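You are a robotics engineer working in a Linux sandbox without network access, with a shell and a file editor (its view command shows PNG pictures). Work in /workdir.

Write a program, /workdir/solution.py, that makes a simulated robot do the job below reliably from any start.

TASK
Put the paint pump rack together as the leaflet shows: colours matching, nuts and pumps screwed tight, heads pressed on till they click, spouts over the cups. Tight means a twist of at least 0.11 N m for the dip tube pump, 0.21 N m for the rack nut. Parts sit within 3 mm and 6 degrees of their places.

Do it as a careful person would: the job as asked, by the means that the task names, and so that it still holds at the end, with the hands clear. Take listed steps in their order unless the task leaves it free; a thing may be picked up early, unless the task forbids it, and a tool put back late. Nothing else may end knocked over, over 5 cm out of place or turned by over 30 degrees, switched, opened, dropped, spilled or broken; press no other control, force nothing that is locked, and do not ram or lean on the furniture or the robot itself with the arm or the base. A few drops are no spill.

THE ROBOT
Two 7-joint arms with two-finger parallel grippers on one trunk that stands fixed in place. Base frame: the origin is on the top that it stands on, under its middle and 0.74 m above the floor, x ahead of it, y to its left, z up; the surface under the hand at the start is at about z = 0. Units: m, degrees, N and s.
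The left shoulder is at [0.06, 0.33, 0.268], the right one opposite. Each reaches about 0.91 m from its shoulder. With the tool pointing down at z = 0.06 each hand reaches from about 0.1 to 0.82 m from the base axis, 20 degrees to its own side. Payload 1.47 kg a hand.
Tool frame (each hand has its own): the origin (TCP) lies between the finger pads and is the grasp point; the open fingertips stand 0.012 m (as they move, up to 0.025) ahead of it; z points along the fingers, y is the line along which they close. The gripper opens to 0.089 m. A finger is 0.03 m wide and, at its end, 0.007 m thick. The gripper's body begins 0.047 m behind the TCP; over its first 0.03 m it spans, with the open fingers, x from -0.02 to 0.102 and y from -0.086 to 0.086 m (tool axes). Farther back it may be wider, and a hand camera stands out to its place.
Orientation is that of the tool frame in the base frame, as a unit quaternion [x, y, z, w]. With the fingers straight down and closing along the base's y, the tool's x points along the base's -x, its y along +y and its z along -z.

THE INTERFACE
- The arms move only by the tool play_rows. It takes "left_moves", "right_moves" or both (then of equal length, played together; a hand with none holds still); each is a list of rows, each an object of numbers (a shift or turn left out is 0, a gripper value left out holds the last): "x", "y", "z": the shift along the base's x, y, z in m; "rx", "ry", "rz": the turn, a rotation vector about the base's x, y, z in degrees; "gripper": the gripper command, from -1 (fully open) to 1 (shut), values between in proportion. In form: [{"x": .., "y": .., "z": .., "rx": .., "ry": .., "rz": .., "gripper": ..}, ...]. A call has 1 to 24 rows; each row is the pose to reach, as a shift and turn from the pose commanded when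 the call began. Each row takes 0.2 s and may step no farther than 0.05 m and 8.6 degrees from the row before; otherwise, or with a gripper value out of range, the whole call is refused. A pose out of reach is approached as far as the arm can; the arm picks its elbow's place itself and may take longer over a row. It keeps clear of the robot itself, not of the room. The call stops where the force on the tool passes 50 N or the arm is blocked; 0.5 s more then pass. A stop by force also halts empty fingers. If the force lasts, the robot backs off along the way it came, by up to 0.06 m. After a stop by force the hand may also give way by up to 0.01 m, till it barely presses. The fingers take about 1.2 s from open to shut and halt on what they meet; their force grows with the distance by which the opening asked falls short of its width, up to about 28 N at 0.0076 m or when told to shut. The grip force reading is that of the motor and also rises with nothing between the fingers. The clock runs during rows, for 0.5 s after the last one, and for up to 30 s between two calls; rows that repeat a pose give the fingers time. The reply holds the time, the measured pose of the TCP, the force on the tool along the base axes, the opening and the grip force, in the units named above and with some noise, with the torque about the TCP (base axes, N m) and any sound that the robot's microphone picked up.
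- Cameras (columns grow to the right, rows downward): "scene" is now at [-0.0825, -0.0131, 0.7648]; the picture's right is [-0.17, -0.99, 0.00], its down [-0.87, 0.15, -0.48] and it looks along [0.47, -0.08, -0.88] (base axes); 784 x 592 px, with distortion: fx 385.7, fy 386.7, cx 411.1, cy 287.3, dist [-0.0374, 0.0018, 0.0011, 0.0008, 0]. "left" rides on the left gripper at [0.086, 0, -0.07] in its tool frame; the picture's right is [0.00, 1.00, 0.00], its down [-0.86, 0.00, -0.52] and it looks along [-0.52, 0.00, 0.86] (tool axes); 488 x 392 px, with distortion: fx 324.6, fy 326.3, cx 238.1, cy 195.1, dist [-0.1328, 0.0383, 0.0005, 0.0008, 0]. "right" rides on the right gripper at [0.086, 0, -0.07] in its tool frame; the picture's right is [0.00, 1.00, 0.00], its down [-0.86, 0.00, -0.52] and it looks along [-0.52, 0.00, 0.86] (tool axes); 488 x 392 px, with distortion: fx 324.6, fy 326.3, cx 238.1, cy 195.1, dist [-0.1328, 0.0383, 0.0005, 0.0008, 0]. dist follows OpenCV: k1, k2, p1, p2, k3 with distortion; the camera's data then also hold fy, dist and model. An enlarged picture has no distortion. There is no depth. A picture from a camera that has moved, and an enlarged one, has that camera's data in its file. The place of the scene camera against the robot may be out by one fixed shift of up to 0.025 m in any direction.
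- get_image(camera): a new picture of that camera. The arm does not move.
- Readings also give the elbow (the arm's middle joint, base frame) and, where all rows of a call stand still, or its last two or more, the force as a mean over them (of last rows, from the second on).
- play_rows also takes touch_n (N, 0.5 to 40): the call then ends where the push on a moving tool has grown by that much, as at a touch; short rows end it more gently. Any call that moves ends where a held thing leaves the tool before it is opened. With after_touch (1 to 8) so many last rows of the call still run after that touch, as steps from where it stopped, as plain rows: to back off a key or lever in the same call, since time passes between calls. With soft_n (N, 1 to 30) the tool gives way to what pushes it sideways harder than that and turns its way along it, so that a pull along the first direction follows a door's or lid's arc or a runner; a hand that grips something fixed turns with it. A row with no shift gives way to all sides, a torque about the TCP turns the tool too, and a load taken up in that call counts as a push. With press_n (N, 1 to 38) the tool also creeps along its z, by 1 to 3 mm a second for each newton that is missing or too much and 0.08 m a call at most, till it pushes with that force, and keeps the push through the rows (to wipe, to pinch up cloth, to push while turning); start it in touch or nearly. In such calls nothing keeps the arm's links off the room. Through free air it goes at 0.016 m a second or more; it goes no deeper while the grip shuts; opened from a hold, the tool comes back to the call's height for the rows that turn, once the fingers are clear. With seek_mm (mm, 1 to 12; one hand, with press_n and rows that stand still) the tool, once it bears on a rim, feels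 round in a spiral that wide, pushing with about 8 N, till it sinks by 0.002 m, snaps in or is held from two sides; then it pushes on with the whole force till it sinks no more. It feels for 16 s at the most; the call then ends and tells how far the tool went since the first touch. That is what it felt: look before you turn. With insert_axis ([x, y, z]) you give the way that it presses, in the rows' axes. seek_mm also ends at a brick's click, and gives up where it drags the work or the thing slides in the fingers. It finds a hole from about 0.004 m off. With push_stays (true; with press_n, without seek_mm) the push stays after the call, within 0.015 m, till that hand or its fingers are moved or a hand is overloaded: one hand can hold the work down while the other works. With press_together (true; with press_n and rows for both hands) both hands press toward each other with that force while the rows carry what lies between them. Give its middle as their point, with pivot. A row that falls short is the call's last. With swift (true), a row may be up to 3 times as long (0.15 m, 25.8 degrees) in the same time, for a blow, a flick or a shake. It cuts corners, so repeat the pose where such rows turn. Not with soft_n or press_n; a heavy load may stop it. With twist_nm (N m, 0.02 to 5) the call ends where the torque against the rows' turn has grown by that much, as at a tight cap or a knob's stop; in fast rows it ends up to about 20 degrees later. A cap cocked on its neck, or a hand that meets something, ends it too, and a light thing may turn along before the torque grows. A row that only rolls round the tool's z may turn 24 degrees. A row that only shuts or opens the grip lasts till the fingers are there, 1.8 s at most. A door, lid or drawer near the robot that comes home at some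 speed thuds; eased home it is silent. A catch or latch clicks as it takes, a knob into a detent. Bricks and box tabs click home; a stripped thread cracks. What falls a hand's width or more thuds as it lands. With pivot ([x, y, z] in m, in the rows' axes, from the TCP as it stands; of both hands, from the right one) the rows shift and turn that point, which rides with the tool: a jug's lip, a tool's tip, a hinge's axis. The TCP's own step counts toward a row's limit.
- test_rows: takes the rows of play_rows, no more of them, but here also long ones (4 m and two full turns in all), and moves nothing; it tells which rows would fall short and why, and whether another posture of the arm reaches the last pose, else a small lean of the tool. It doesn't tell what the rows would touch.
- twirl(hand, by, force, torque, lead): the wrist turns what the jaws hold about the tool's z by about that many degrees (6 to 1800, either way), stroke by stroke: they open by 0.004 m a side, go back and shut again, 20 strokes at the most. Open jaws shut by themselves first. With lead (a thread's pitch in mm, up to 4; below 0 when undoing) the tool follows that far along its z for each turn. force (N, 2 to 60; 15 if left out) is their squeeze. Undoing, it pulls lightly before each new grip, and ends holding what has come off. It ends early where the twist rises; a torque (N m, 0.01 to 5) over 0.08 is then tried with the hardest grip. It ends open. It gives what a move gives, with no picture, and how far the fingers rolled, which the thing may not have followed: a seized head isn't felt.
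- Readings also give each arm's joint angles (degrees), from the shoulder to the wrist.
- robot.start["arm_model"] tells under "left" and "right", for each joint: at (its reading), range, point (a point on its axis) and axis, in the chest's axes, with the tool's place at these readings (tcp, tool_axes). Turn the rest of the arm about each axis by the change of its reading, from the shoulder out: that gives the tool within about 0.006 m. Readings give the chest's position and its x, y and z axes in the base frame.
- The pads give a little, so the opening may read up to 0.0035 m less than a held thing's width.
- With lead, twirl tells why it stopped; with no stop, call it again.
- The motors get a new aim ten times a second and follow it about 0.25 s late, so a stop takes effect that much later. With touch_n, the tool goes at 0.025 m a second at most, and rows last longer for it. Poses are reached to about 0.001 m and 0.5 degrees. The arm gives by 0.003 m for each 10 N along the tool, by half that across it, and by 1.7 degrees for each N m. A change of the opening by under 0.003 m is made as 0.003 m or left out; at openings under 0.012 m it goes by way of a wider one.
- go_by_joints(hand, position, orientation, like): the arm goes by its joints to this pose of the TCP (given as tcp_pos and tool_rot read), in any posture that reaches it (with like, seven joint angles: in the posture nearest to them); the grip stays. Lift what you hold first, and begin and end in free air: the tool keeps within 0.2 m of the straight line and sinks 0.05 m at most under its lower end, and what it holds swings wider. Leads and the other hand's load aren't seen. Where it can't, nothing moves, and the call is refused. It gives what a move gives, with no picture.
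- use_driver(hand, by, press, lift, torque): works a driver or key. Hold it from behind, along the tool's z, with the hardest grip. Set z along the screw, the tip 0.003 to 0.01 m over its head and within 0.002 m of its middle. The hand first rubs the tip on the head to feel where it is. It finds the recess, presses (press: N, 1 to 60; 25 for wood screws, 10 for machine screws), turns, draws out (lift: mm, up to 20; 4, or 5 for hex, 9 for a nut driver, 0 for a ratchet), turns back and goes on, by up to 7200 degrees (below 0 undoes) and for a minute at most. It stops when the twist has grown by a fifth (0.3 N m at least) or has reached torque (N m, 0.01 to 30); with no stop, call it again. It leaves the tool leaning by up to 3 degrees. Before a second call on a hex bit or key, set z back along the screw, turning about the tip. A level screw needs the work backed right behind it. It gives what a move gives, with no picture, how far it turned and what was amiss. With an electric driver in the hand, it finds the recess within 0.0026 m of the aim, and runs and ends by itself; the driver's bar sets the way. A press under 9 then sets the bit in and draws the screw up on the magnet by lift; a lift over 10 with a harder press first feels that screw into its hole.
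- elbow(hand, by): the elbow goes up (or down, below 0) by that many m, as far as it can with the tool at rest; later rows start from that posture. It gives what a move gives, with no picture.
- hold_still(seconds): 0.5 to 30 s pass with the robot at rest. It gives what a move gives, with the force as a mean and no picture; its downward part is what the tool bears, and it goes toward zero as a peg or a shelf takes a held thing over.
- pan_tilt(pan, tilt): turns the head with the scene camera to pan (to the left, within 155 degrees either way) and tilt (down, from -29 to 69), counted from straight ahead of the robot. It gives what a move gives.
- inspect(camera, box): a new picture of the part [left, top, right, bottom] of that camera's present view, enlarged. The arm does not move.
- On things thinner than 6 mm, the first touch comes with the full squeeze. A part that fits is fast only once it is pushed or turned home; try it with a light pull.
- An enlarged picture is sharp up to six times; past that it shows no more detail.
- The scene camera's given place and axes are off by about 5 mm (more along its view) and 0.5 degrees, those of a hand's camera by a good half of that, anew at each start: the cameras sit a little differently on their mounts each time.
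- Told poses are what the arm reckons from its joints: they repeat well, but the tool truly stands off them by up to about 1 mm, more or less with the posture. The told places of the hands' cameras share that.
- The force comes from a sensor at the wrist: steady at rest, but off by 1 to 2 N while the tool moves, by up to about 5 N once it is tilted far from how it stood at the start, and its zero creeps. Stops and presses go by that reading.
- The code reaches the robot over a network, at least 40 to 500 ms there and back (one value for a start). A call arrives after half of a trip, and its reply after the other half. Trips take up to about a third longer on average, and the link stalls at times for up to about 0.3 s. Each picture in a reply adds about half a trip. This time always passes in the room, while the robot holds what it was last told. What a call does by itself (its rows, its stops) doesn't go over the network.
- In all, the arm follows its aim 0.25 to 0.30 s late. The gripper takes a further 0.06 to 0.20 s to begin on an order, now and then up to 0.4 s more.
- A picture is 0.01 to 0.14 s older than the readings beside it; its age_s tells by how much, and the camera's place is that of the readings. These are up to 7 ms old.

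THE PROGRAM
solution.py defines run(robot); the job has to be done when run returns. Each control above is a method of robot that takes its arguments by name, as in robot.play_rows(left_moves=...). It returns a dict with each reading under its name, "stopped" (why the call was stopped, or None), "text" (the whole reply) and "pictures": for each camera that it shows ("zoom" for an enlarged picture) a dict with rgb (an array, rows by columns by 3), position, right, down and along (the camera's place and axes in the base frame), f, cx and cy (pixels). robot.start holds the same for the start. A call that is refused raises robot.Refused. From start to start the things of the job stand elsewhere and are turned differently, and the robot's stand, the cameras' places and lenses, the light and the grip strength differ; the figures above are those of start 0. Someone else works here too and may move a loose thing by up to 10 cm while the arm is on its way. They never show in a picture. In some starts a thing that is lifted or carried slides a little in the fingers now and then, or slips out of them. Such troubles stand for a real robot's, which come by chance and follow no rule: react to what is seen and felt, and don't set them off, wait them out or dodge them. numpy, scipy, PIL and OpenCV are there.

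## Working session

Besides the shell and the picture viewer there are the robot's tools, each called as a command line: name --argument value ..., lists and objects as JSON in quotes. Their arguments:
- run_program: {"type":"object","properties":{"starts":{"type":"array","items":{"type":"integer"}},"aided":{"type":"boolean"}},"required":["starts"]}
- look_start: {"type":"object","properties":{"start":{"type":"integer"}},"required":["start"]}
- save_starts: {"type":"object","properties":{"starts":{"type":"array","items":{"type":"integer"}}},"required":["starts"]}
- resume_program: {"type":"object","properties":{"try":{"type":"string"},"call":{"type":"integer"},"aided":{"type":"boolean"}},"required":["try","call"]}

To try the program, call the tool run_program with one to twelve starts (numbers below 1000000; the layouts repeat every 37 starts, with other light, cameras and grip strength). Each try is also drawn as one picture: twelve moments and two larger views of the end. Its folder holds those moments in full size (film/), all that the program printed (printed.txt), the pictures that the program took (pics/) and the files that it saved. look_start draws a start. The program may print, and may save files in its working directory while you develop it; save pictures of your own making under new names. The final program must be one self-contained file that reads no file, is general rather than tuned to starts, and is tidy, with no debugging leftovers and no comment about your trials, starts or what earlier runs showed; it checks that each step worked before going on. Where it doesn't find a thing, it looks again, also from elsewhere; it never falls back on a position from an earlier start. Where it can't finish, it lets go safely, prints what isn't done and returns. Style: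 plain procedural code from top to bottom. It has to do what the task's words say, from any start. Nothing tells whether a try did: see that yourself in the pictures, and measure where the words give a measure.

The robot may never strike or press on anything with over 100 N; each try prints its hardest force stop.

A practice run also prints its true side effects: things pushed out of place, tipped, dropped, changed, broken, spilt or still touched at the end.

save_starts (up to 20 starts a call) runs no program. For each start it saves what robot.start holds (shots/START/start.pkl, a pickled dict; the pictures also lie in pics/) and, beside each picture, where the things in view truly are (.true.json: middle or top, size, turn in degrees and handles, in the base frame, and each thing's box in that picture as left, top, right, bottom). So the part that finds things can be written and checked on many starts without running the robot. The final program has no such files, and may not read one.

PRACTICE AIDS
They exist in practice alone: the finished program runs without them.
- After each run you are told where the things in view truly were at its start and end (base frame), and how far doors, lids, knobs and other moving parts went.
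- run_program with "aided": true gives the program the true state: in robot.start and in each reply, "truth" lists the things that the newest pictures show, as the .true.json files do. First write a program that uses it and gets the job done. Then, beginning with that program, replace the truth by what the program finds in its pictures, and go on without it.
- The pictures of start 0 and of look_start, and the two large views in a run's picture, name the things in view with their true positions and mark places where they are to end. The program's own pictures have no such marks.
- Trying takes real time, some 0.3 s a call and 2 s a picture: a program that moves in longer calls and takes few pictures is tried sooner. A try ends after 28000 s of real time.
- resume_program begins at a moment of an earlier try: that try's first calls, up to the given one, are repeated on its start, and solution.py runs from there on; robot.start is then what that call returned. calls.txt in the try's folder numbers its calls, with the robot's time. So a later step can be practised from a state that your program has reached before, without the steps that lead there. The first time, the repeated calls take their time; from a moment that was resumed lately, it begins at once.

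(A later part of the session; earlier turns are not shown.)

```bash
cd /workdir; cat src/80_plan.py src/85_handle.py
```

```text
# ---------------------------------------------------------------- planning grips

# Where a thing can be held: the width there, the places (with y along the line of closing), and
# how far the fingertips go beyond. Only the first grip will do for fitting the thing; the others
# get it upright or out of a tight spot.
GRIPS = {
    "bottle": [(0.052, shift(z=[0.082]), (0.014, 0.008)), (0.052, shift(z=[0.05, 0.02]), (0.008,)),
               (0.026, shift(z=[0.112]), (0.008,))],
    "plate": [(0.047, shift(0, np.linspace(-0.06, 0.06, 7), 0.004) @ turn(Z, 90), (0.0025,))],
    "nut": [(0.030, shift(z=[0.013]), (0.009, 0.004, 0.0)),
            (0.020, shift(z=[0.01]) @ turn(X, 90), (0.002,))],
    "pump": [(0.038, shift(z=[0.011]), (0.008, 0.004)), (0.016, shift(z=[-0.018]), (0.008, 0.004)),
             (0.009, shift(z=[0.045]), (0.006,)), (0.0054, shift(z=[-0.048, -0.07]), (0.004,))],
    "cup": [(0.038, shift(z=[0.034]), (0.011, 0.005)), (0.038, shift(z=[0.02]), (0.008,)),
            (0.040, shift(z=[0.02]) @ turn(X, 90), (0.006,))],
    "head": [(0.029, shift(z=0.018) @ turn(Z, (0, 180, 35, -35, 145, -145)), (0.012, 0.006, 0.001)),
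             (0.008, shift(0.034, 0, 0.019) @ turn(X, range(0, 360, 10)), (0.004,)),
             (0.026, shift(z=0.005) @ turn(Z, (90, 270)), (0.003,)),
             (0.027, shift(z=0.0135) @ turn(X, (90, 270)), (0.004,))]}
# The tool's lean at which a part can be fitted; below 0 the hand's camera hangs lower.
LEANS = {"bottle": range(-24, 25, 12), "plate": range(-24, 25, 12), "nut": [0],
         "pump": range(-75, 1, 15), "cup": range(-36, 37, 12), "head": [0]}
# The tilts at which a part is set down if it cannot be stood up at once. A head that is let go
# at a small one rights itself.
TILTS = {"head": (25, -25, 90, -90), "pump": (), "plate": ()}
STEEPEST = 0.4  # the sine of the greatest slant at which the fingers shut on a thing
SLACKS = (0.014, 0.007)  # how much wider than a thing the fingers open
LIFTS = np.outer([0.14, 0.09, 0.055, 0.03, 0], Z)


def grips_of(kind, fitting):
    """For each grip: its width, the tool's poses in the thing's frame, and what they cost."""
    for width, places, reaches in GRIPS[kind][:1] if fitting else GRIPS[kind]:
        place, lean, reach, aside = combinations(
            range(len(places)), LEANS[kind] if fitting else range(-180, 180, 15), reaches,
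            0 if fitting else (0, 0.011, -0.011))
        place = places[place]
        holds = place @ turn(Y, 180 + lean) @ shift(aside, 0, reach - fingertip(width))
        yield width, likenesses(kind) @ holds[:, None], (
            np.abs(lean) / 30 * fitting + (reaches[0] - reach + np.abs(aside)) * 150
            + np.abs(place[:, 1, 3]) * 30 + np.abs(place[:, 0, 0] * place[:, 0, 1]) * 1.3)


def likenesses(kind):
    """The turns that leave a thing as it is."""
    return turn(Z, np.arange(0, 360, {"bottle": 90, "plate": 180, "head": 360}.get(kind, 15)))


def ways_out(name):
    """Steps in which the thing can be lifted without touching others, the plainest first."""
    kind, pose = THINGS[name]["kind"], THINGS[name]["pose"]
    if sticks(name, pose):
        return [np.outer(LIFTS[:, 2], pose[:3, 2])]
    ways = [LIFTS]
    if kind == "pump":
        ways += [np.outer([1, 1, 1, 0.03 / draw, 0], draw * pose[:3, 2])
                 + np.outer([0.14, 0.06, 0.006, 0.004, 0], Z) for draw in (0.04, 0.08)]
    ways += [LIFTS + np.outer([0.06, 0.06, 0.055, 0.03, 0], bearing(azimuth, 90))
             for azimuth in range(0, 360, 45)]
    balls, solids = thing_balls(kind), thing_solids((name,)) + robot_solids(0)
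    steps = np.array([np.linspace(way[:-1], way[1:], 7).reshape(-1, 3) for way in ways])
    gaps = solids_gap(balls_at(moved(pose, steps), balls), solids)
    wanted = np.minimum(gaps[0, -1] + 0.15 * length(steps) - 0.001, 0.008)
    lack = np.maximum(wanted - gaps, 0).max(1)
    return [ways[i] for i in np.argsort(lack, kind="stable")
            if gaps[i].min() > min(0.001, gaps[0, -1]) - 0.002]


def backed(tools):
    """Where the line of closing slants, the fingers first come and go along their length."""
    return tools @ shift(z=-0.035 * np.abs(tools[..., 2, 1]))


def sweep(tools, lifts):
    """The stages by which the gripper leaves each tool pose."""
    start, above = backed(tools), moved(tools, lifts[3])
    return [tools, start, (2 * start + above) / 3, (start + 2 * above) / 3, above,
            *(moved(tools, lift) for lift in lifts[2::-1])]


def gets_round(name, pose, tools, width, slack=SLACKS[-1], lifts=LIFTS):
    """Whether the open gripper gets to each tool pose clear of the thing itself and the table.
    A thing that is already held may seem to cut into the fingers, but must not do so any deeper."""
    own = placed(pose, SOLIDS[THINGS[name]["kind"]])
    free, overlaps = tools[..., 2, 2] < 0.1, np.zeros(tools.shape[:-2])
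    if free.any() and name in [held for held, _ in HELD.values()]:
        shut = balls_at(tools[free], hand_balls(width + 0.003))
        overlaps[free] = np.minimum(solids_gap(shut, own, 0.002), 0)
    stages = [(tools, 0.003)] + [(stage, slack) for stage in sweep(tools, lifts)[:6]]
    for stage, wider in stages:
        if free.any():
            balls = balls_at(stage[free], hand_balls(width + wider))
            free[free] = ((balls[..., 2] - balls[..., 3] > 0.001).all(-1)
                          & (solids_gap(balls, own, 0.002) >= overlaps[free]))
    return free


def finger_costs(name, pose, tools, width, slack=SLACKS[-1], lifts=LIFTS):
    """How tight it is for the open gripper on its way to each tool pose, given the thing's pose."""
    balls = hand_balls(width + slack)
    solids = thing_solids((name,)) + robot_solids() + room_solids()
    gaps = 0.02 * gets_round(name, pose, tools, width, slack, lifts)
    for stage in sweep(tools, lifts):
        free = gaps > 0.002
        if free.any():
            gaps[free] = np.minimum(gaps[free], solids_gap(balls_at(stage[free], balls), solids, 0.02))
    return np.where(gaps > 0.002, 4 * (1 - gaps / 0.02) ** 2 + 6 * np.abs(tools[..., 2, 1]), np.inf)


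def best_reach(hand, tools, costs, lifts=LIFTS, near=None, wrist=None):
    """The cheapest of these tool poses for the arm: its cost, its number and the posture above.
    Poses that have gone wrong before are left out."""
    for failed, tool in ROBOT["failures"]:
        if failed == hand:
            costs = np.where(alike(tools, tool, 0.015, 20), np.inf, costs)
            costs = costs + (distance(tools, tool) < 0.05)
    order = np.argsort(costs)[:24]
    order = order[np.isfinite(costs[order])]
    if not len(order):
        return np.inf, None, None
    joints, strain = postures(hand, moved(tools[order, None], lifts), obstacles(hand), near)
    rolls = joints[:, 0, 6]
    total = costs[order] + strain + (np.abs(rolls - joints_of(hand)[6]) / 600 if wrist is None
                                     else np.abs(rolls - MIRROR[hand] * wrist) / 25)
    return total.min(), order[total.argmin()], joints[total.argmin(), 0]


def plan_pick(name, goals, fitting):
    """How to pick the thing up so that the same hand can put it at one of the goals, or None."""
    pose, ways = THINGS[name]["pose"], ways_out(name)
    for width, holds, likings in grips_of(THINGS[name]["kind"], fitting):
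        useful = (gets_round(name, goals[0], goals[0] @ holds, width).any(1)
                  & (np.abs((pose @ holds)[..., 2, 1]) < STEEPEST).any(1))
        holds, likings = holds[useful], likings[useful]
        puts = np.full((len(holds), len(goals), holds.shape[1]), np.nan)
        for lifts, slack in itertools.product(ways, SLACKS):
            picks = finger_costs(name, pose, pose @ holds, width, slack, lifts)
            picks[np.abs((pose @ holds)[..., 2, 1]) > STEEPEST] = np.inf
            new = np.isfinite(picks.min(1)) & np.isnan(puts[:, 0, 0])
            for i, goal in enumerate(goals):
                puts[new, i] = finger_costs(name, goal, goal @ holds[new], width)
            least, best = likings + picks.min(1) + puts.min((1, 2)), {"cost": np.inf}
            for i, hand in itertools.product(np.argsort(least)[:30], HANDS):
                if not least[i] < best["cost"] - 1:
                    break
                cost, j, joints = best_reach(hand, pose @ holds[i], picks[i] + likings[i], lifts)
                if cost < best["cost"]:
                    tools = (goals[:, None] @ holds[i]).reshape(-1, 4, 4)
                    cost += best_reach(hand, tools, puts[i].ravel(), near=joints)[0]
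                if cost < best["cost"]:
                    best = {"cost": cost, "hand": hand, "joints": joints, "lifts": lifts,
                            "grip": holds[i, j], "width": width, "slack": slack}
            if np.isfinite(best["cost"]):
                return best
    return None


def plan_put(hand, goals, wrist=None):
    """Where the held thing is to go, of the goals and their likenesses, and the posture above;
    None if it cannot be put there as it is held."""
    name, hold = HELD[hand]
    poses = goals[:, None] @ likenesses(THINGS[name]["kind"])
    tools = poses @ np.linalg.inv(hold)
    costs = [finger_costs(name, goal, own, THINGS[name]["width"]) for goal, own in zip(goals, tools)]
    cost, best, joints = best_reach(hand, tools.reshape(-1, 4, 4), np.ravel(costs),
                                    near=joints_of(hand), wrist=wrist)
    return (poses.reshape(-1, 4, 4)[best], joints) if np.isfinite(cost) else None


def on_table(kind, pose):
    """The pose moved straight up or down till the part touches the table."""
    balls = balls_at(pose, thing_balls(kind))
    return moved(pose, -(balls[:, 2] - balls[:, 3]).min() * Z)


def free_places(name, stance):
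    """Poses in that stance on the bare table, near the rack but clear of all else."""
    kind, middle = THINGS[name]["kind"], place_of(THINGS["rack"]["pose"])[1]
    yaws = range(90, 271, 45) if kind in ("pump", "plate") else range(0, 360, 45)
    if kind in ("bottle", "nut", "cup") and stance[2, 2] > 0.999:
        yaws = range(0, 90, 15)
    x, y = combinations(np.arange(0.18, 0.55, 0.025), middle + np.arange(-0.45, 0.46, 0.025))
    places = []
    for yaw in [yaw for yaw in yaws if not alike(turn(Z, yaw) @ stance, THINGS[name]["pose"], 9, 25)]:
        poses = shift(x, y) @ turn(Z, yaw) @ on_table(kind, moved(stance, -place_of(stance)))
        gaps = solids_gap(balls_at(poses, thing_balls(kind)), thing_solids() + robot_solids(), 0.07)
        costs = np.hypot(x - 0.35, y - 0.7 * middle) * 4 - gaps * 60
        for _ in range(2):
            best = costs.argmin()
            places += [poses[best]] * int(gaps[best] > 0.015)
            costs[distance(poses, poses[best]) < 0.1] = np.inf
    return np.reshape(places, (-1, 4, 4))


def resting_places(name):
    """Sets of places at which to set a part down: as it is needed, else on its side, else as it
    lies, and one that is already held also askew. For grips in which the fingers reach below it,
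    each set comes again a little higher."""
    kind = THINGS[name]["kind"]
    needed = turn(Y, 90 * (kind == "pump"))
    stances = [needed, *turn(X, TILTS.get(kind, [90]))]
    stances += [THINGS[name]["pose"]] * (kind != "plate")
    for _, hold in HELD.values():
        askew = turn(Y, range(135, 226, 15)) @ hold
        stances += sorted(askew, key=lambda stance: abs(stance[2, 2] - needed[2, 2]))
    for stance in stances:
        places = free_places(name, stance)
        if len(places):
            yield from (places, moved(places, 0.018 * Z))


def plan_drag(name):
    """How a corner of the shut fingertips can drag the thing to where it has more room:
    the hand, its posture above, the tool's pose on the thing, and the way; or None."""
    kind, pose = THINGS[name]["kind"], THINGS[name]["pose"]
    solids = thing_solids((name,)) + robot_solids() + room_solids()
    balls = balls_at(pose, thing_balls(kind))
    spots = (0.042, -0.042, 0.12, -0.12) if kind == "plate" else [0]
    spots = place_of(pose @ shift(0, spots, HEARTS[kind]))
    near = length((balls[:, :3] - spots[:, None])[..., :2]) < 0.015
    spots[:, 2] = np.where(near, balls[:, 2] + balls[:, 3], 0).max(1)
    far, azimuth = combinations((0.04, 0.08, 0.14, 0.22, 0.3), range(0, 360, 15))
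    ways = place_of(turn(Z, heading(pose[:3, 0]) + azimuth) @ shift(far))
    steps = np.linspace(0 * ways, ways, 16, axis=1)
    gaps = solids_gap(balls_at(shift(*steps.T).swapaxes(0, 1), balls), solids)
    middle = spots.mean(0)
    room = solids_gap(ball_row(middle + ways, middle + ways + 0.12 * Z, 0, 7), solids, 0.09)
    costs = np.where(gaps.min(1) > min(gaps[0, 0], 0.006) - 0.002, 8 * far - 60 * room, np.inf)
    spot, yaw, aside, lean = combinations(range(len(spots)), range(0, 360, 15), (0, 15, -15),
                                          (25, -25, 45, -45, 65, -65))
    tools = (shift(*spots[spot].T) @ turn(Z, yaw) @ turn(X, aside) @ turn(Y, 180 + lean)
             @ shift(0.015 * np.sign(lean), 0, -fingertip(0)))
    for way in ways[[i for i in np.argsort(costs)[:16] if np.isfinite(costs[i])]]:
        path = np.r_[LIFTS + 0.04 * unit(way), np.linspace(0 * way, way, 9), [way + LIFTS[1]]]
        clear = np.min([solids_gap(balls_at(moved(tools, step), hand_balls(0)), solids + TABLE, 0.02)
                        for step in path], 0)
        tight = np.where(clear > 0.002, 4 * (1 - clear / 0.02) ** 2 + np.abs(aside) / 15, np.inf)
        tight += 20 * length(spots[spot] - middle) - 25 * (spots[spot] - middle) @ unit(way)
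        plans = [(*best_reach(hand, tools, tight, path), hand) for hand in HANDS]
        cost, best, joints, hand = min(plans, key=lambda plan: plan[0])
        if np.isfinite(cost):
            return hand, joints, tools[best], way
    return None
# ---------------------------------------------------------------- picking and carrying

def holds(hand, width):
    return abs(opening_of(hand) - width) < min(0.007, 0.7 * width)


def held_pose(hand):
    return tool_of(hand) @ HELD[hand][1]


def tool_for(hand, pose, height=0.0):
    """The tool's pose at which the held thing is that high over the pose."""
    return moved(pose, height * Z) @ np.linalg.inv(HELD[hand][1])


def let_go(hand):
    pose, (name, _) = held_pose(hand), HELD.pop(hand)
    THINGS[name]["pose"] = pose
    set_opening(hand, THINGS[name]["width"] + SLACKS[-1])


def check_grip(hand):
    name = HELD[hand][0]
    if not holds(hand, THINGS[name]["width"]):
        raise Trouble(f"the {name} is not between the fingers as it should be")


def loose_things_near(point, reach):
    gaps = {name: solids_gap(np.r_[point, 0][None], placed(thing["pose"], SOLIDS[thing["kind"]]), 1)
            for name, thing in THINGS.items() if "seat" not in thing and name != "leaflet"}
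    return sorted((name for name in gaps if gaps[name] < reach), key=gaps.get)


def look_round(hand, name):
    """Checks a thing and its neighbours from above; tells whether all is as it was noted."""
    place = place_of(THINGS[name]["pose"])
    views = [picture(hand), close_up("scene", place, 0.35)]
    near = {other: THINGS[other]["pose"] for other in loose_things_near(place, 0.11)}
    if recheck(name, views) is False:
        find(name)
        return False
    for other in near:
        if other != name:
            recheck(other, views)
    return all(alike(THINGS[other]["pose"], pose, 0.006, 15) for other, pose in near.items())


def grasp(name, plan):
    """Picks the thing up as planned, unless it turns out to lie elsewhere; tells which."""
    hand, lifts, width = plan["hand"], plan["lifts"], plan["width"]
    ROBOT["attempt"] = hand, THINGS[name]["pose"] @ plan["grip"]
    bring(hand, plan["joints"])
    set_opening(hand, width + plan["slack"])
    if not look_round(hand, name):
        return False
    before = THINGS[name]["pose"]
    if any(slide(hand, moved(before @ plan["grip"], lift), touch_n=6) for lift in lifts[2:4]):
        raise Trouble(f"something is in the way above the {name}")
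    seen = recheck(name, looks_at(hand, place_of(before), 0.16))
    if seen is not False and alike(THINGS[name]["pose"], before, 0.005, 15):
        tool = THINGS[name]["pose"] @ plan["grip"]
        settle(hand, moved(tool, lifts[3]))
        stopped = any(slide(hand, stage, touch_n=5) for stage in (backed(tool), tool))
        if distance(tool, tool_of(hand)) > (0.002 if stopped else 0.004):
            raise Trouble(f"the fingers do not get round the {name}")
        set_opening(hand, width - 0.012)
        THINGS[name]["width"], HELD[hand] = width, (name, np.linalg.inv(plan["grip"]))
        check_grip(hand)
        ROBOT["handled"].add(name)
    else:
        tool, lifts = before @ plan["grip"], lifts[:3]
    for lift in lifts[3::-1]:
        slide(hand, moved(tool, lift), 0.015)
        if hand in HELD:
            check_grip(hand)
    return hand in HELD


def watch(hand, point, width):
    """Looks how the held thing lies in the fingers and where the rack stands."""
    check_grip(hand)
    views = looks_at(hand, point, width)
    measure_hold(hand, views)
    if recheck("rack", views) is False:
        find("rack")
    return views


def carry(hand, goals_of, wrist=None):
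    """Takes the held thing to high above a goal, and returns that goal. The goals come in sets,
    of which the first that is within reach counts."""
    name = HELD[hand][0]
    for _ in range(4):
        rack, hold = THINGS["rack"]["pose"], HELD[hand][1]
        plan = next(filter(None, (plan_put(hand, goals, wrist) for goals in goals_of(name))), None)
        if not plan:
            raise Trouble(f"the {name} cannot be put there as it is held")
        goal, joints = plan
        ROBOT["attempt"] = hand, tool_for(hand, goal)
        travel(hand, joints)
        watch(hand, place_of(goal) + 0.05 * Z, 0.4)
        if (alike(rack, THINGS["rack"]["pose"], 0.006, 3) and alike(hold, HELD[hand][1], 0.006, 4)
                and alike(tool_of(hand), tool_for(hand, goal, LIFTS[0, 2]), 0.02, 8)):
            return goal
    raise Trouble(f"the {name} or the rack keeps shifting")


def set_down(hand):
    """Puts the held thing on a free spot of the table."""
    name = HELD[hand][0]
    goal = carry(hand, resting_places)
    slide(hand, tool_for(hand, goal, 0.02), touch_n=6)
    goal = on_table(THINGS[name]["kind"], goal)
    tool = tool_for(hand, goal, -0.008)
    balls = balls_at(tool, hand_balls(THINGS[name]["width"] + SLACKS[-1]))
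    slide(hand, moved(tool, max((balls[:, 3] - balls[:, 2]).max(), 0) * Z), 0.003, touch_n=3)
    check_grip(hand)
    let_go(hand)
    note(name, goal)
    slide(hand, backed(tool_of(hand)))
    rise(hand, 0.12)
    look_round(hand, name)


def relay(name):
    """Moves a loose part to a free spot and stands it up if it can; tells whether it saw a way."""
    plan = next(filter(None, (plan_pick(name, goals, False) for goals in resting_places(name))), None)
    if plan and grasp(name, plan):
        set_down(plan["hand"])
        ROBOT["failures"].clear()
    return bool(plan)


def drag(name):
    """Drags a part out of a spot that is too tight for a grip; tells whether it saw a way."""
    plan = plan_drag(name)
    if plan:
        hand, joints, tool, way = plan
        ROBOT["attempt"] = hand, tool
        bring(hand, joints)
        if look_round(hand, name):
            set_opening(hand, 0)
            for lift in (0.012 * Z + 0.04 * unit(way), 0.012 * Z):
                slide(hand, moved(tool, lift), touch_n=4)
            slide(hand, moved(tool, -0.02 * Z), 0.002, touch_n=3)
            before = tool_of(hand)
            slide(hand, moved(before, way), 0.008, press_n=4, insert_axis=[0, 0, -1])
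            note(name, moved(THINGS[name]["pose"], place_of(tool_of(hand)) - place_of(before)))
            rise(hand, LIFTS[0, 2])
            find(name)
    return bool(plan)


def hampers(other, name):
    balls = balls_at(THINGS[name]["pose"], thing_balls(THINGS[name]["kind"]))
    return solids_gap(balls, placed(THINGS[other]["pose"], SOLIDS[THINGS[other]["kind"]])) < 0.045


def make_room(name):
    """Moves the part to where it is easier to take, or else one that is in its way."""
    others = [other for other in loose_things_near(place_of(THINGS[name]["pose"]), 0.18)
              if other != name and THINGS[other]["kind"] in GRIPS and hampers(other, name)]
    if not (any(map(relay, [name] + others)) or drag(name)):
        ROBOT["failures"].clear()
        find(name)
        raise Trouble(f"there is no way to take hold of the {name}")
```

```bash
cd /workdir; cat src/90_job.py
```

```text
# ---------------------------------------------------------------- fitting the parts

THREADS = {"nut": (1.5, 0.29), "pump": (4.0, 0.16)}  # pitch in mm, and the twist to reach in N m
WOUND_BACK = -135  # the right wrist's angle that leaves room to start a thread


def aim_of(name, rough, views=()):
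    """The part's exact goal near a rough one; bottles and pumps have some play on the rack."""
    kind, colour = WANTED[name]
    poses = (seats_of(name)[:, None] @ likenesses(kind)).reshape(-1, 4, 4)
    goal = poses[np.abs(poses - rough).sum((1, 2)).argmin()]
    below = {"pump": THINGS.get(f"{colour} bottle"), "head": THINGS.get(f"{colour} pump"),
             "cup": {"kind": "cup ring", "colour": None, "pose": moved(goal, -BASE_TOP * Z)}}.get(kind)
    if below and views:
        pose, _ = fit(below, below["pose"], views, (0.0015, 0.0015, 0, 0, 0, 0), 0.002)
        goal = moved(goal, place_of(pose) - place_of(below["pose"]))
    return goal


def take(name):
    """Gets the part into a hand in such a way that it can be fitted, and tells which hand.
    Coming to the same place twice without getting on counts as a failure."""
    tried = []
    for _ in range(12):
        plan = plan_pick(name, seats_of(name), True)
        if not plan:
            make_room(name)
        elif grasp(name, plan):
            return plan["hand"]
        hand, tool = ROBOT["attempt"]
        if any(hand == other and alike(tool, earlier, 0.015, 20) for other, earlier in tried):
            ROBOT["failures"].append((hand, tool))
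        tried.append((hand, tool))
    raise Trouble(f"the {name} could not be picked up")


def hover(hand, name):
    """Brings the held part to just above the rack, and returns its goal there."""
    kind = WANTED[name][0]
    clear = FITS[kind][2] - FITS[kind][1] + 0.006
    for _ in range(3):
        goal = carry(hand, lambda name: [seats_of(name)], WOUND_BACK if kind == "nut" else None)
        goal = aim_of(name, goal)
        tool = tool_for(hand, goal, clear + 0.004)
        if slide(hand, tool, touch_n=6):
            check_grip(hand)
            raise Trouble(f"something is in the way of the {name}")
        views = watch(hand, place_of(goal) + clear * Z, 0.3 if kind == "plate" else 0.17)
        goal = aim_of(name, goal, views)
        if alike(tool_of(hand), tool_for(hand, goal, clear + 0.004), 0.008, 5):
            settle(hand, tool_for(hand, goal, clear))
            return goal
        rise(hand, 0.06)
    raise Trouble(f"the {name} or the rack keeps shifting")


def height_over(hand, goal):
    return place_of(held_pose(hand))[2] - place_of(goal)[2]


def load_of(hand):
    return np.array([ROBOT["reading"][hand + "_force"], ROBOT["reading"][hand + "_torque"]])


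def bearing_side(hand):
    """Presses lightly, and tells by the torque on which side of its axis the held part bears."""
    before = load_of(hand)
    play(hand, [row_of(-0.002 * Z, NONE)] * 3)
    force, torque = load_of(hand) - before
    torque += np.cross(place_of(tool_of(hand)) - place_of(held_pose(hand)), force)
    return unit(np.cross(force, torque) * (1, 1, 0)) * (force[2] > 1.5)


def feel_in(hand, name, goal, has_taken):
    """Lowers the part at its goal, and then at places round it, till it takes.
    A pump's collar is instead moved on to the side at which it bears on the neck."""
    kind, aim = WANTED[name][0], goal
    if kind == "pump" and slide(hand, tool_for(hand, goal, 0.013), touch_n=4):
        raise Trouble(f"the tube of the {name} does not go in")
    for ring, azimuth in [*itertools.product((1, 1.8), (0, 180, 120, 300, 240, 60)), (0, 0)]:
        slide(hand, tool_for(hand, aim, -0.005), 0.001 if kind == "pump" else 0.004, touch_n=4)
        check_grip(hand)
        if has_taken(hand, aim):
            return
        if kind == "pump":
            aim = moved(aim, FITS[kind][3] * bearing_side(hand))
        else:
            aim = moved(goal, ring * FITS[kind][3] * bearing(azimuth + 30 * ring, 90))
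        rise(hand, 0.004)
        slide(hand, tool_for(hand, aim, height_over(hand, goal)))
    raise Trouble(f"the {name} does not go in")


def is_down(hand, goal):
    return height_over(hand, goal) < 0.0035


def roll(hand, degrees):
    """Turns the held part clockwise about its own axis under a light push."""
    for _ in range(2):
        pivot = place_of(held_pose(hand)) - place_of(tool_of(hand))
        play(hand, [{"rz": -degrees * i / 32} for i in range(1, 17)], press_n=5, pivot=pivot.tolist())


def thread_takes(hand, goal):
    """Turns the part against its thread, and tells whether that draws it down."""
    if not is_down(hand, goal):
        return False
    play(hand, [{}] * 8, press_n=5)
    before, room = height_over(hand, goal), min(165 - MIRROR[hand] * joints_of(hand)[6], 270)
    roll(hand, room)
    if height_over(hand, goal) < before - 0.0004:
        return True
    roll(hand, -room)
    return False


def push_straight(hand, tool, most, deepest):
    """Pushes down along the tool pose's line till a click is heard, which it tells, or till the
    force or depth is reached. The arm would bend aside under the load, so each step is righted."""
    for _ in range(45):
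        by, spin = difference(tool, tool_of(hand))
        if clicked() or ROBOT["reading"][hand + "_force"][2] > most or by[2] > deepest:
            break
        if play(hand, [row_of(by * (0.8, 0.8, 0) - 0.0015 * Z, 0.8 * spin)])["stopped"]:
            break
    return clicked()


def clicked():
    return "snap" in ROBOT["sounds"] or "click" in ROBOT["sounds"]


def ease_off(hand, tool):
    """Takes the push away again, along the same line."""
    for _ in range(12):
        force = ROBOT["reading"][hand + "_force"][2]
        if force < 4:
            return
        by, spin = difference(tool, tool_of(hand))
        play(hand, [row_of(by * (1, 1, 0) + min(0.0004 * force, 0.005) * Z, spin)])


def stem_enters(hand, goal):
    """Pushes the head on, and tells whether it has gone over the stem."""
    tool, before = tool_for(hand, goal), height_over(hand, goal)
    entered = push_straight(hand, tool, 19, 0.014) or height_over(hand, goal) < before - 0.0025
    if entered:
        push_straight(hand, tool, 38, 0.014)
    ease_off(hand, tool)
    return entered


def upright_tool(hand, point):
    """The tool pointing down at the point, turned as it is now."""
    return shift(*point) @ turn(Z, heading(tool_of(hand)[:3, 1]) - 90) @ turn(Y, 180)


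def thumb_press(hand, name):
    """Presses a head home with the shut fingertips."""
    top = place_of(THINGS[name]["pose"]) * (1, 1, 0) + (FITS["head"][0] + 0.027) * Z
    tool = upright_tool(hand, top + fingertip(0) * Z)
    rise(hand, 0.045)
    set_opening(hand, 0)
    settle(hand, moved(tool, 0.016 * Z))
    slide(hand, tool, 0.003, touch_n=4)
    push_straight(hand, tool, 45, 0.003)
    ease_off(hand, tool)
    if not clicked():
        raise Trouble(f"the {name} does not click on")


def grip_from_above(name):
    """Takes hold of a part that has been put on the rack; returns the hand and the goal."""
    kind = WANTED[name][0]
    width = THINGS[name]["width"] = GRIPS[kind][0][0]
    grip = shift(z=0.005 + fingertip(width)) @ turn(Y, 180)
    goal = aim_of(name, THINGS[name]["pose"])
    tools = goal @ likenesses(kind) @ grip
    costs = finger_costs(name, goal, tools, width)
    reaches = {hand: best_reach(hand, tools, costs, wrist=WOUND_BACK) for hand in HANDS}
    hand = min(HANDS, key=lambda hand: reaches[hand][0])
    cost, best, joints = reaches[hand]
    if np.isinf(cost):
        raise Trouble(f"no hand gets at the {name} from above")
    ROBOT["attempt"] = hand, tools[best]
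    bring(hand, joints)
    set_opening(hand, width + SLACKS[0])
    goal = tools[best] @ np.linalg.inv(grip)
    for height, extent in ((LIFTS[0, 2], 0.4), (0.03, 0.17)):
        slide(hand, moved(goal @ grip, height * Z), touch_n=6)
        views = looks_at(hand, place_of(goal) + 0.01 * Z, extent)
        if recheck("rack", views) is False:
            raise Trouble("the rack is no longer in its place")
        goal = aim_of(name, goal, views)
    settle(hand, moved(goal @ grip, 0.03 * Z))
    if slide(hand, goal @ grip, touch_n=5):
        raise Trouble(f"the fingers do not get round the {name}")
    set_opening(hand, width - 0.012)
    HELD[hand] = name, np.linalg.inv(grip)
    check_grip(hand)
    return hand, goal


def tighten(hand, name):
    """Screws a part whose thread has taken down till the twist has grown enough."""
    kind, pose = WANTED[name][0], THINGS[name]["pose"]
    pitch, torque = THREADS[kind]
    lowest = FITS[kind][0] + 0.004 + fingertip(THINGS[name]["width"])
    height = place_of(pose)[2] - FITS[kind][0] + lowest + 0.001
    for _ in range(8):
        settle(hand, upright_tool(hand, np.r_[place_of(pose)[:2], height]))
        reply = command("twirl", hand=hand, by=1800, lead=pitch, torque=torque)
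        if "torque asked" in (reply["stopped"] or ""):
            return
        if "hold nothing" in (reply["stopped"] or ""):
            break
        height = max(place_of(tool_of(hand))[2], lowest)
    raise Trouble(f"the {name} does not get tight")


def check_seat(hand, name, goal):
    """Looks whether a part that has been let go sits in its place, and notes it there."""
    thing = THINGS[name]
    home = goal.copy()
    home[2, 3] = FITS[thing["kind"]][0]
    thing["pose"] = home
    seat = np.linalg.inv(THINGS["rack"]["pose"]) @ home
    views = looks_at(hand, place_of(home) + 0.02 * Z, 0.38 if name == "plate" else 0.25)
    recheck("rack", views)
    for view in views:
        cover(view, (name,))
    pose, _ = fit(thing, THINGS["rack"]["pose"] @ seat, views, (0.002, 0.002, 0.002, 1, 1, 2), 0.003)
    (score,), _ = agreement(thing, pose[None], views, 0.0006)
    if score < 0.6 * SURE or not alike(pose, THINGS["rack"]["pose"] @ seat, 0.004, 6):
        raise Trouble(f"the {name} is not seen in its place")
    thing["seat"] = seat
    note("rack", THINGS["rack"]["pose"])


def put_on(name):
    """Takes a part to the rack and lets it go once it has taken; returns the hand and the goal."""
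    kind = WANTED[name][0]
    hand = take(name)
    goal = hover(hand, name)
    ROBOT["sounds"] = ""
    feel_in(hand, name, goal, {"nut": thread_takes, "head": stem_enters}.get(kind, is_down))
    if kind == "pump":
        let_go(hand)
        rise(hand, 0.12)
        hand, goal = grip_from_above(name)
        slide(hand, tool_for(hand, goal, -0.005), 0.003, touch_n=3)
        if not any(thread_takes(hand, goal) for _ in range(3)):
            raise Trouble(f"the thread of the {name} does not take")
    THINGS[name]["caught"] = kind in ("nut", "pump", "head")
    return hand, goal


def mount(name):
    """Fits a part to the rack. One that has caught there in an earlier attempt stays on."""
    kind = WANTED[name][0]
    hand, goal = grip_from_above(name) if THINGS[name].get("caught") else put_on(name)
    let_go(hand)
    if kind in THREADS:
        tighten(hand, name)
    if kind == "head" and not clicked():
        thumb_press(hand, name)
    rise(hand, 0.1)
    check_seat(hand, name, goal)


# ---------------------------------------------------------------- the job

STEPS = [name for kind in ("bottle", "plate", "nut", "pump", "cup", "head")
         for name in WANTED if WANTED[name][0] == kind]


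def missing():
    return [name for name in STEPS if "seat" not in THINGS.get(name, {})]


def dropped(hand):
    return hand in HELD and not holds(hand, THINGS[HELD[hand][0]]["width"])


def take_stock(views):
    """Checks what a falling part may have hit: the loose things, and the cups in their rings."""
    recheck("rack", views)
    for name, thing in list(THINGS.items()):
        if thing["kind"] in GRIPS and ("seat" not in thing or thing["kind"] == "cup"):
            before = thing["pose"]
            if recheck(name, views) is False or not alike(thing["pose"], before, 0.008, 20):
                thing.pop("seat", None)


def recover():
    """Gets the hands clear after a mishap, and looks for whatever has left them."""
    for hand in HANDS:
        lost = dropped(hand) and HELD[hand][0]
        if lost:
            let_go(hand)
        if place_of(tool_of(hand))[2] < 0.28:
            rise(hand, 0.12, 0.01)
        if hand in HELD:
            set_down(hand)
        if lost:
            take_stock(find(lost))


def assemble():
    """Fits the parts in the leaflet's order, with several attempts at each."""
    mishaps, tidy = [], True
    while missing() and mishaps.count(missing()[0]) < 10:
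        name, ROBOT["attempt"] = missing()[0], None
        try:
            if not tidy:
                recover()
            elif name not in THINGS:
                find(name)
            else:
                mount(name)
            tidy = True
        except (Trouble, ROBOT["link"].Refused) as trouble:
            print(f"{name}: {trouble}")
            mishaps, tidy = mishaps + [name], False
            if ROBOT["attempt"]:
                ROBOT["failures"].append(ROBOT["attempt"])


def stow(hand):
    """Leaves the hand empty and out of the way, whatever has gone before."""
    if hand in HELD and not dropped(hand):
        try:
            set_down(hand)
        except (Trouble, ROBOT["link"].Refused):
            slide(hand, moved(tool_of(hand), -place_of(tool_of(hand))[2] * Z), touch_n=4)
    if hand in HELD:
        let_go(hand)
    if place_of(tool_of(hand))[2] < 0.22:
        rise(hand, 0.1)
    with contextlib.suppress(Trouble):
        park(hand)


def run(robot):
    wake(robot)
    try:
        survey()
        assemble()
    except (Trouble, robot.Refused) as trouble:
        print(trouble)
    for hand in HANDS:
        stow(hand)
    print(f"Not done: {', '.join(missing())}." if missing() else "The rack is put together.")
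```

```bash
cd /workdir; cat src/25_looks.py src/30_arm.py
```

```text
# ---------------------------------------------------------------- looks
# An outline is a table of points on edges. An edge shows where just one of its two faces is
# turned to the eye; its tint says how its inner side differs in colour from its outer one.
# An edge with a radius stands for the flank of a round body, and lies on that body's axis.

TINTS = {"any": (0, 0, 0), "light": (0.58, 0.58, 0.58), "dark": (-0.58, -0.58, -0.58),
         "red": (0.8, -0.4, -0.4), "yellow": (0.4, 0.4, -0.8), "blue": (-0.6, -0.2, 0.8),
         "wood": (0.7, 0, -0.7)}
NONE = np.zeros(3)


def edge_rows(points, tangents, face, other, out, tint, radius=0.0, slope=0.0):
    columns = np.broadcast_arrays(points, tangents, face, other, out, TINTS[tint])
    return np.column_stack([*columns, radius * np.ones(len(points)), np.full(len(points), slope)])


def ring(radius, z, tint, role="top", x=0.0, y=0.0, count=24):
    """A circle round z: a mark on a face, or the rim or the foot of a round body."""
    out = rotated(turn(Z, (np.arange(count) + 0.5) * 360 / count), X[None])[:, 0]
    face, other = {"top": (Z, NONE), "bottom": (-Z, NONE), "rim": (Z, out), "foot": (-Z, out)}[role]
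    return edge_rows((x, y, z) + radius * out, np.cross(Z, out), face, other, out, tint)


def flanks(start, end, radii, tint, count=6):
    start, end = np.array(start, float), np.array(end, float)
    slope = (radii[1] - radii[0]) / length(end - start)
    return np.concatenate([
        edge_rows(np.linspace(start, end, count), unit(end - start), Z + X, -Z - X, NONE, tint,
                  side * np.linspace(*radii, count), slope) for side in (1, -1)])


def box_edges(solid, tint, spacing, marks=()):
    """A block's outline; the edges round the faces named in marks show as printed lines."""
    at, half, rounding = solid
    rows = []
    for a, b in itertools.combinations([*np.eye(3), *-np.eye(3)], 2):
        tangent = np.cross(a, b)
        if not tangent.any():
            continue
        span = np.abs(tangent) @ half
        steps = np.linspace(-0.8, 0.8, max(round(2 * span / spacing), 2))[:, None] * span
        radius = rounding * abs(tangent[2])
        points = carried(at, (a + b) * (half - radius) + steps * tangent)
        marked = [face for face in marks if max(face @ a, face @ b) > 0]
        if marks and not marked:
            continue
        faces = (marked[0], NONE, a + b - marked[0]) if marked else (a, b, a + b)
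        rows.append(edge_rows(points, *rotated(at, np.array([tangent, *faces])), tint, radius))
    return np.concatenate(rows)


def patch(tint, x, y, z, normal=NONE):
    """Points at which a thing shows a colour; without a normal they show from all sides."""
    return tint, np.stack(combinations(x, y, z), -1), normal


@functools.cache
def looks_of(kind, colour):
    """A thing's outline and its patches of colour."""
    if kind == "rack":
        edges = [box_edges(block((-0.089, 0.041), both(0.1692), (0.003, BASE_TOP)), "dark", 0.02)]
        patches = [patch("dark", (-0.07, -0.03, 0.02), (-0.13, -0.042, 0.042, 0.13), BASE_TOP, Z)]
        for tint, y in POCKET_Y.items():
            pocket = box_edges(block(both(0.0311), (y - 0.0311, y + 0.0311),
                                     (BASE_TOP, POCKET_TOP)), tint, 0.01)
            edges += [pocket[pocket[:, 2] > BASE_TOP + 0.002],
                      ring(0.0208, RING_TOP, "light", "rim", RING_X, y, 20)]
            patches += [patch(tint, both(0.029), (y - 0.015, y + 0.015), POCKET_TOP - 0.002),
                        patch(tint, both(0.015), (y - 0.029, y + 0.029), POCKET_TOP - 0.002)]
        edges += [flanks((0, y, 0.05), (0, y, 0.108), (0.008, 0.008), "any") for y in POST_Y]
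    elif kind == "cup ring":
        edges = [ring(0.0209, RING_TOP, "light", "rim"), ring(0.0171, RING_TOP, "dark"),
                 ring(0.0207, BASE_TOP, "light", "foot")]
        patches = []
    elif kind == "bottle":
        label = (0.022, 0.0775)
        edges = [ring(0.0128, BOTTLE_HEIGHT, "light", "rim"), ring(0.0108, BOTTLE_HEIGHT, "dark"),
                 box_edges(block(both(0.026), both(0.018), label), colour, 0.012, (X, -X)),
                 box_edges(block(both(0.018), both(0.026), label), colour, 0.012, (Y, -Y))]
        body = box_edges(block(both(0.026), both(0.026), (0.0006, 0.094), 0.008), "any", 0.012)
        edges.append(body[body[:, 2] < 0.09])
        patches = [patch(colour, *np.where(side[:2, None], 0.026 * side[:2, None], both(0.014)),
                         (0.028, 0.045, 0.072), side) for side in (X, -X, Y, -Y)]
    elif kind == "plate":
        slab = block(both(0.0235), both(0.168), (0, 0.008))
        edges = [box_edges(slab, "any", 0.012, (Z, -Z)), box_edges(slab, "any", 0.024, (X, -X))]
        for z, face in ((0.008, "top"), (0, "bottom")):
            edges += [ring(0.015, z, "any", face, y=y, count=16) for y in POCKET_Y.values()]
            edges += [ring(0.0045, z, "any", face, y=y, count=10) for y in POST_Y]
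        patches = []
    elif kind == "nut":
        edges = [ring(0.006, 0.02, "yellow"), ring(0.0147, 0.019, "dark", "rim", count=20),
                 ring(0.0145, 0.006, "dark", "foot", count=20),
                 flanks(0.008 * Z, 0.017 * Z, (0.0156, 0.0156), "dark", 3),
                 flanks(0.001 * Z, 0.003 * Z, (0.009, 0.009), "dark", 2),
                 ring(0.009, 0, "dark", "foot", count=12)]
        patches = [patch("dark", both(0.0075), both(0.0075), z, side)
                   for z, side in ((0.02, Z), (0.0065, -Z))]
        patches += [patch("dark", *0.015 * side[:2], 0.013, side) for side in (X, -X, Y, -Y)]
    elif kind == "pump":
        edges = [flanks(0.002 * Z, 0.014 * Z, (0.019, 0.019), colour),
                 ring(0.0183, 0, colour, "foot", count=16),
                 ring(0.0168, COLLAR_TOP - 0.001, colour, "rim", count=16),
                 flanks(-0.019 * Z, -0.004 * Z, (0.008, 0.008), "light", 4),
                 flanks(-0.029 * Z, -0.022 * Z, (0.0038, 0.007), "light", 2),
                 flanks(-0.088 * Z, -0.033 * Z, (0.0027, 0.0027), "light", 10),
                 flanks(0.03 * Z, 0.045 * Z, (0.0045, 0.0045), "light", 4),
                 ring(0.0035, STEM_TOP - 0.0003, "light", "rim", count=6),
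                 ring(0.002, -TUBE_LENGTH, "light", "foot", count=4)]
        patches = [patch(colour, both(0.01), both(0.01), (0.007, 0.014))]
    elif kind == "cup":
        edges = [ring(0.0199, 0.0403, "light", "rim"), ring(0.0189, 0.0403, "dark"),
                 flanks(0.006 * Z, 0.035 * Z, (0.0157, 0.0192), "any", 4),
                 ring(0.0154, 0, "any", "foot", count=12)]
        patches = []
    elif kind == "head":
        edges = [ring(0.0147, 0.0252, colour, "rim"), ring(0.0129, 0, colour, "foot", count=16),
                 flanks(0.002 * Z, 0.013 * Z, (0.0129, 0.0129), colour, 3),
                 flanks((0.02, 0, 0.0193), (0.049, 0, 0.0193), (0.0039, 0.0039), colour, 8),
                 flanks((0.0555, 0, 0.015), (0.0575, 0, 0.01), (0.0035, 0.0035), colour, 2)]
        patches = [patch(colour, both(0.007), both(0.007), 0.02),
                   patch(colour, (0.025, 0.035, 0.045, 0.052), 0, 0.0193)]
    elif kind == "stand":
        edges = [box_edges(SOLIDS["stand"][0], "wood", 0.02),
                 box_edges(SOLIDS["stand"][1], "any", 0.015, (Z,))]
        edges += [ring(0.009, STAND_TOP, "any", y=y, count=10) for y in STAND_HOLES]
        patches = [patch("wood", both(0.017), np.linspace(-0.1, 0.1, 6), STAND_TOP, Z)]
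    else:
        sheet = placed(turn(Y, LEAFLET_LEAN), [block((0, 0.001), both(0.21), (0.002, 0.299))])
        edges, patches = [box_edges(sheet[0], "light", 0.015, (-X,))], []
    return np.concatenate(edges), patches


def outline(rows, eye):
    """The outline's points as seen from the eye, their outward normals, and which of them show."""
    points, tangent, face, other, out = (rows[:, i:i + 3] for i in range(0, 15, 3))
    radius, slope = rows[:, 18:19], rows[:, 19:]
    sight = eye[..., None, :] - points
    along = dot(sight, tangent)[..., None]
    square = sight - along * tangent
    far = np.maximum(length(square), 1e-6)[..., None]
    side = np.cross(tangent, square / far)
    side *= np.sign(dot(side, out)[..., None] + 1e-6 * radius)
    lean = np.clip((np.abs(radius) + slope * along) / far, -1, 1)
    normals = lean * square / far + np.sqrt(1 - lean ** 2) * side
    sight = unit(sight)
    shows = np.where(other.any(1), (dot(sight, face) > 0) != (dot(sight, other) > 0),
                     dot(sight, face) > 0.2) & (np.abs(lean[..., 0]) < 0.8)
    shows &= (radius[:, 0] == 0) | (np.abs(dot(sight, tangent)) < 0.93)
    return points + np.abs(radius) * normals, unit(normals - slope * tangent), shows
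# ---------------------------------------------------------------- kinematics and clearance

def forward(hand, joints):
    """Tool poses, and points on and directions of the joint axes, for rows of joint angles."""
    model = ROBOT["arms"][hand]
    frame = np.tile(ROBOT["chest"], joints.shape[:-1] + (1, 1))
    points, axes = [], []
    for i in range(7):
        point, axis = np.array(model["point"][i]), unit(np.array(model["axis"][i]))
        points.append(frame[..., :3, :3] @ point + place_of(frame))
        axes.append(frame[..., :3, :3] @ axis)
        step = turn(axis, joints[..., i] - model["at"][i])
        step[..., :3, 3] = point - step[..., :3, :3] @ point
        frame = frame @ step
    tool = shift(*model["tcp"])
    tool[:3, :3] = Rotation.from_matrix(np.transpose(model["tool_axes"])).as_matrix()
    return frame @ tool, np.stack(points, -2), np.stack(axes, -2)


def joint_room(hand, joints):
    low, high = np.transpose(ROBOT["arms"][hand]["range"])
    return np.minimum(joints - low, high - joints)


def inverse(hand, poses, joints, rounds, relax=0.0):
    """Joint angles near the given ones that reach the poses, and whether they do reach them.
    With relax, the spare freedom is used to bring the elbow upright."""
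    low, high = np.transpose(ROBOT["arms"][hand]["range"])
    for i in range(rounds + 1):
        tool, points, axes = forward(hand, joints)
        spin = Rotation.from_matrix(poses[:, :3, :3] @ np.swapaxes(tool[:, :3, :3], 1, 2))
        error = np.c_[place_of(poses) - place_of(tool), 0.3 * spin.as_rotvec()]
        if i == rounds:
            return joints, length(error) < 0.001
        lever = np.cross(axes, place_of(tool)[:, None] - points)
        slopes = np.concatenate([lever, 0.3 * axes], 2)
        jacobian = np.swapaxes(slopes, 1, 2)
        wish = -np.radians(joints) * (0, 0, 1, 0, 0.2, 0, 0) * relax * (i < rounds - 6)
        rest = error[..., None] - jacobian @ wish[..., None]
        step = slopes @ np.linalg.solve(jacobian @ slopes + 2e-4 * np.eye(6), rest)
        step = np.degrees(step[..., 0] + wish)
        step /= np.maximum(1, np.abs(step).max(1, keepdims=True) / 30)
        joints = np.clip(joints + step, low + 4, high - 4)


def foot_of(hand):
    return carried(ROBOT["chest"], np.array(ROBOT["arms"][hand]["point"][:1]))[0] * (1, 1, 0)


def arm_balls(hand, joints):
    """The arm's links as two sets of balls: shoulder and upper arm, and all beyond."""
    tool, points, axes = forward(hand, joints)
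    shoulder, elbow, wrist, flange = (points[..., i, :] for i in (1, 3, 4, 6))
    side2, side4, side6 = (MIRROR[hand] * axes[..., i, :] for i in (1, 3, 5))
    up = unit(points[..., 2, :] - shoulder)
    ahead = axes[..., 4, :] * np.sign(dot(axes[..., 4, :], wrist - elbow))[..., None]
    bend = flange - 0.097 * tool[..., :3, 2]
    upper = [ball_row(shoulder - 0.01 * side2, shoulder + 0.08 * side2, 0.05, 3),
             ball_row(shoulder + 0.08 * side2 + 0.05 * up,
                      shoulder + 0.075 * side2 + 0.1 * up, 0.05, 2),
             ball_row(shoulder + 0.1 * up, shoulder + 0.24 * up, 0.046, 4)]
    lower = [ball_row(elbow + 0.025 * side4, elbow - 0.055 * side4, 0.046, 3),
             ball_row(wrist - 0.26 * ahead - 0.055 * side4, wrist - 0.26 * ahead, 0.044, 2),
             ball_row(wrist - 0.21 * ahead, wrist - 0.13 * ahead, 0.044, 3),
             ball_row(wrist - 0.1 * ahead - 0.04 * side6, wrist - 0.05 * side6, 0.04, 4),
             ball_row(wrist, bend, 0.043, 3), ball_row(bend, flange, 0.041, 4)]
    return np.concatenate(upper, -2), np.concatenate(lower, -2)


def solids_gap(balls, solids, enough=0.05):
    """The least gap between each set of balls and the solids, counted up to enough."""
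    flat = balls.reshape(-1, 4).astype(np.float32)
    gaps = np.full(len(flat), enough, np.float32)
    reach = enough + flat[:, 3].max()
    low, high = flat[:, :3].min(0) - reach, flat[:, :3].max(0) + reach
    for at, half, rounding in solids:
        extent = np.abs(at[:3, :3]) @ half
        if (place_of(at) - extent > high).any() or (place_of(at) + extent < low).any():
            continue
        frame = np.linalg.inv(at).astype(np.float32)
        x, y, z = np.abs(frame[:3, :3] @ flat[:, :3].T + frame[:3, 3:]) - np.float32(half)[:, None]
        near = np.flatnonzero(np.maximum(np.maximum(x, y), z) < reach)
        x, y, z = x[near] + rounding, y[near] + rounding, z[near]
        out = np.hypot(np.maximum(x, 0), np.maximum(y, 0)) + np.minimum(np.maximum(x, y), 0)
        out -= rounding
        gap = np.hypot(np.maximum(out, 0), np.maximum(z, 0)) + np.minimum(np.maximum(out, z), 0)
        gaps[near] = np.minimum(gaps[near], gap - flat[near, 3])
    return gaps.reshape(balls.shape[:-1]).min(-1)


def balls_gap(a, b):
    squares = (dot(a[..., :3], a[..., :3])[..., :, None] + dot(b[..., :3], b[..., :3])[..., None, :]
               - 2 * a[..., :3] @ np.swapaxes(b[..., :3], -1, -2))
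    gaps = np.sqrt(np.maximum(squares, 0)) - a[..., :, None, 3] - b[..., None, :, 3]
    return gaps.min((-1, -2))


def thing_solids(without=()):
    held = [name for name, _ in HELD.values()]
    return [solid for name, thing in THINGS.items() if name not in (*without, *held)
            for solid in placed(thing["pose"], SOLIDS[thing["kind"]])]


def robot_solids(margin=0.024):
    """The parts of the robot that never move; it keeps its hands that far from the arms' feet."""
    return MAST + [solid for x, y, _ in map(foot_of, HANDS) for solid in (
        rod(0.064, (0, 0.012), x, y), rod(0.049 + margin, (0, 0.32), x, y),
        block((x - 0.11, x), (y - 0.03, y + 0.03), (0, 0.06)))]


def room_solids():
    """The board behind the work and the wall on its left, as near as they may be.
    Till the table has been looked over, all room in which things may stand counts as filled."""
    x, y = place_of(THINGS["rack"]["pose"])[:2] if "rack" in THINGS else (0.36, -0.3)
    wall = max(y + 0.69, foot_of("left")[1] + 0.16, ROBOT["leftmost"])
    solids = [block((x + 0.36, 2), both(2.0), (0, 2)), block(both(2.0), (wall, 2), (0, 2))]
    if not ROBOT["surveyed"]:
        solids.append(block(both(2.0), both(2.0), (-1, 0.16)))
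    if not ROBOT["surveyed"] or "leaflet" not in THINGS:
        solids += placed(shift(x + 0.07) @ turn(Y, LEAFLET_LEAN),
                         [block((0, 0.2), both(2.0), (0, 0.31))])
    return solids


def arm_solids(hand, joints):
    """An arm and its gripper, as something to keep away from."""
    gripper = np.array([(0, 0, -0.03, 0.09), (0, 0, -0.12, 0.07), (0.08, 0, -0.08, 0.04)])
    balls = np.concatenate([*arm_balls(hand, joints), balls_at(forward(hand, joints)[0], gripper)])
    return [rod(r + 0.005, (z - r, z + r), x, y) for x, y, z, r in balls]


def obstacles(hand, other_joints=PARKED):
    """What an arm has to keep away from while the other one is in that posture."""
    return thing_solids() + robot_solids() + room_solids() + arm_solids(OTHER[hand], other_joints)


def tool_balls(hand):
    """The gripper as it is now and what it holds, in the tool frame."""
    balls = hand_balls(opening_of(hand))
    if hand in HELD:
        name, hold = HELD[hand]
        balls = np.r_[balls, balls_at(hold, thing_balls(THINGS[name]["kind"]))]
    return balls


def arm_gap(hand, joints, solids):
    """The gap from the arm's links to the solids, and from its upper part to its own hand."""
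    upper, lower = arm_balls(hand, joints)
    gripper = balls_at(forward(hand, joints)[0], hand_balls(0.05)[::3])
    return np.minimum.reduce([
        solids_gap(lower, solids + placed(shift(z=0.018), TABLE)),
        solids_gap(upper, room_solids()[:2] + MAST),
        balls_gap(upper, np.concatenate([lower[..., -7:, :], gripper], -2))])


def gap_at(hand, joints, solids):
    """The gap that the arm, its gripper and its load keep in each of these postures."""
    balls = balls_at(forward(hand, joints)[0], tool_balls(hand))
    return np.minimum(arm_gap(hand, joints, solids), solids_gap(balls, solids + TABLE))


def postures(hand, paths, solids, near=None):
    """For each path of tool poses: the best joint angles along it, if need be near given ones,
    and their cost. The cost is infinite where the arm cannot follow the path."""
    count, stages = paths.shape[:2]
    azimuth = MIRROR[hand] * heading(place_of(paths[:, 0]) - foot_of(hand))
    starts = np.array([(0, 0, 0, 115, roll, bend, spin) for spin in (-120, 0, 120)
                       for roll, bend in ((0, 60), (80, 60), (-80, 60), (0, -30))], float)
    if (paths[:, 0, 2, 2] < -0.9).all():
        starts = starts[::4]
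    if near is not None:
        starts = np.r_[starts, [near]]
    joints = np.tile(starts, (count, 1))
    joints[:, 0] = np.repeat(azimuth, len(starts))
    paths = np.repeat(paths, len(starts), 0)
    joints, reached = inverse(hand, paths[:, 0], joints, 28, relax=0.4)
    rows, steps = np.flatnonzero(reached), [joints[reached]]
    costs, found = np.full(len(paths), np.inf), np.zeros((len(paths), stages, 7))
    if len(rows):
        fine = np.ones(len(rows), bool)
        for i in range(1, stages):
            joints, reached = inverse(hand, paths[rows, i], steps[-1], 5)
            fine &= reached & (np.abs(joints - steps[-1]).max(1) < 45)
            steps.append(joints)
        joints = np.stack(steps, 1)
        gap = arm_gap(hand, joints, solids).min(1)
        room = joint_room(hand, joints).min(1)
        room[:, 3] = np.minimum(room[:, 3] + 8, joints[..., 3].min(1) - 20)
        cost = (np.abs(joints[:, 0]) @ (0, 0.003, 0.01, 0, 0.004, 0, 0.001)
                + np.maximum(1 - room / 25, 0).max(1) * 2 + np.maximum(1 - gap / 0.035, 0) * 3)
        if near is not None:
            cost += np.abs(joints[:, 0] - near)[:, 2:].max(1) / 100
        costs[rows] = np.where(fine & (gap > 0.006), cost, np.inf)
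        found[rows] = joints
    best = costs.reshape(count, -1).argmin(1) + np.arange(count) * len(starts)
    return found[best], costs[best]
```

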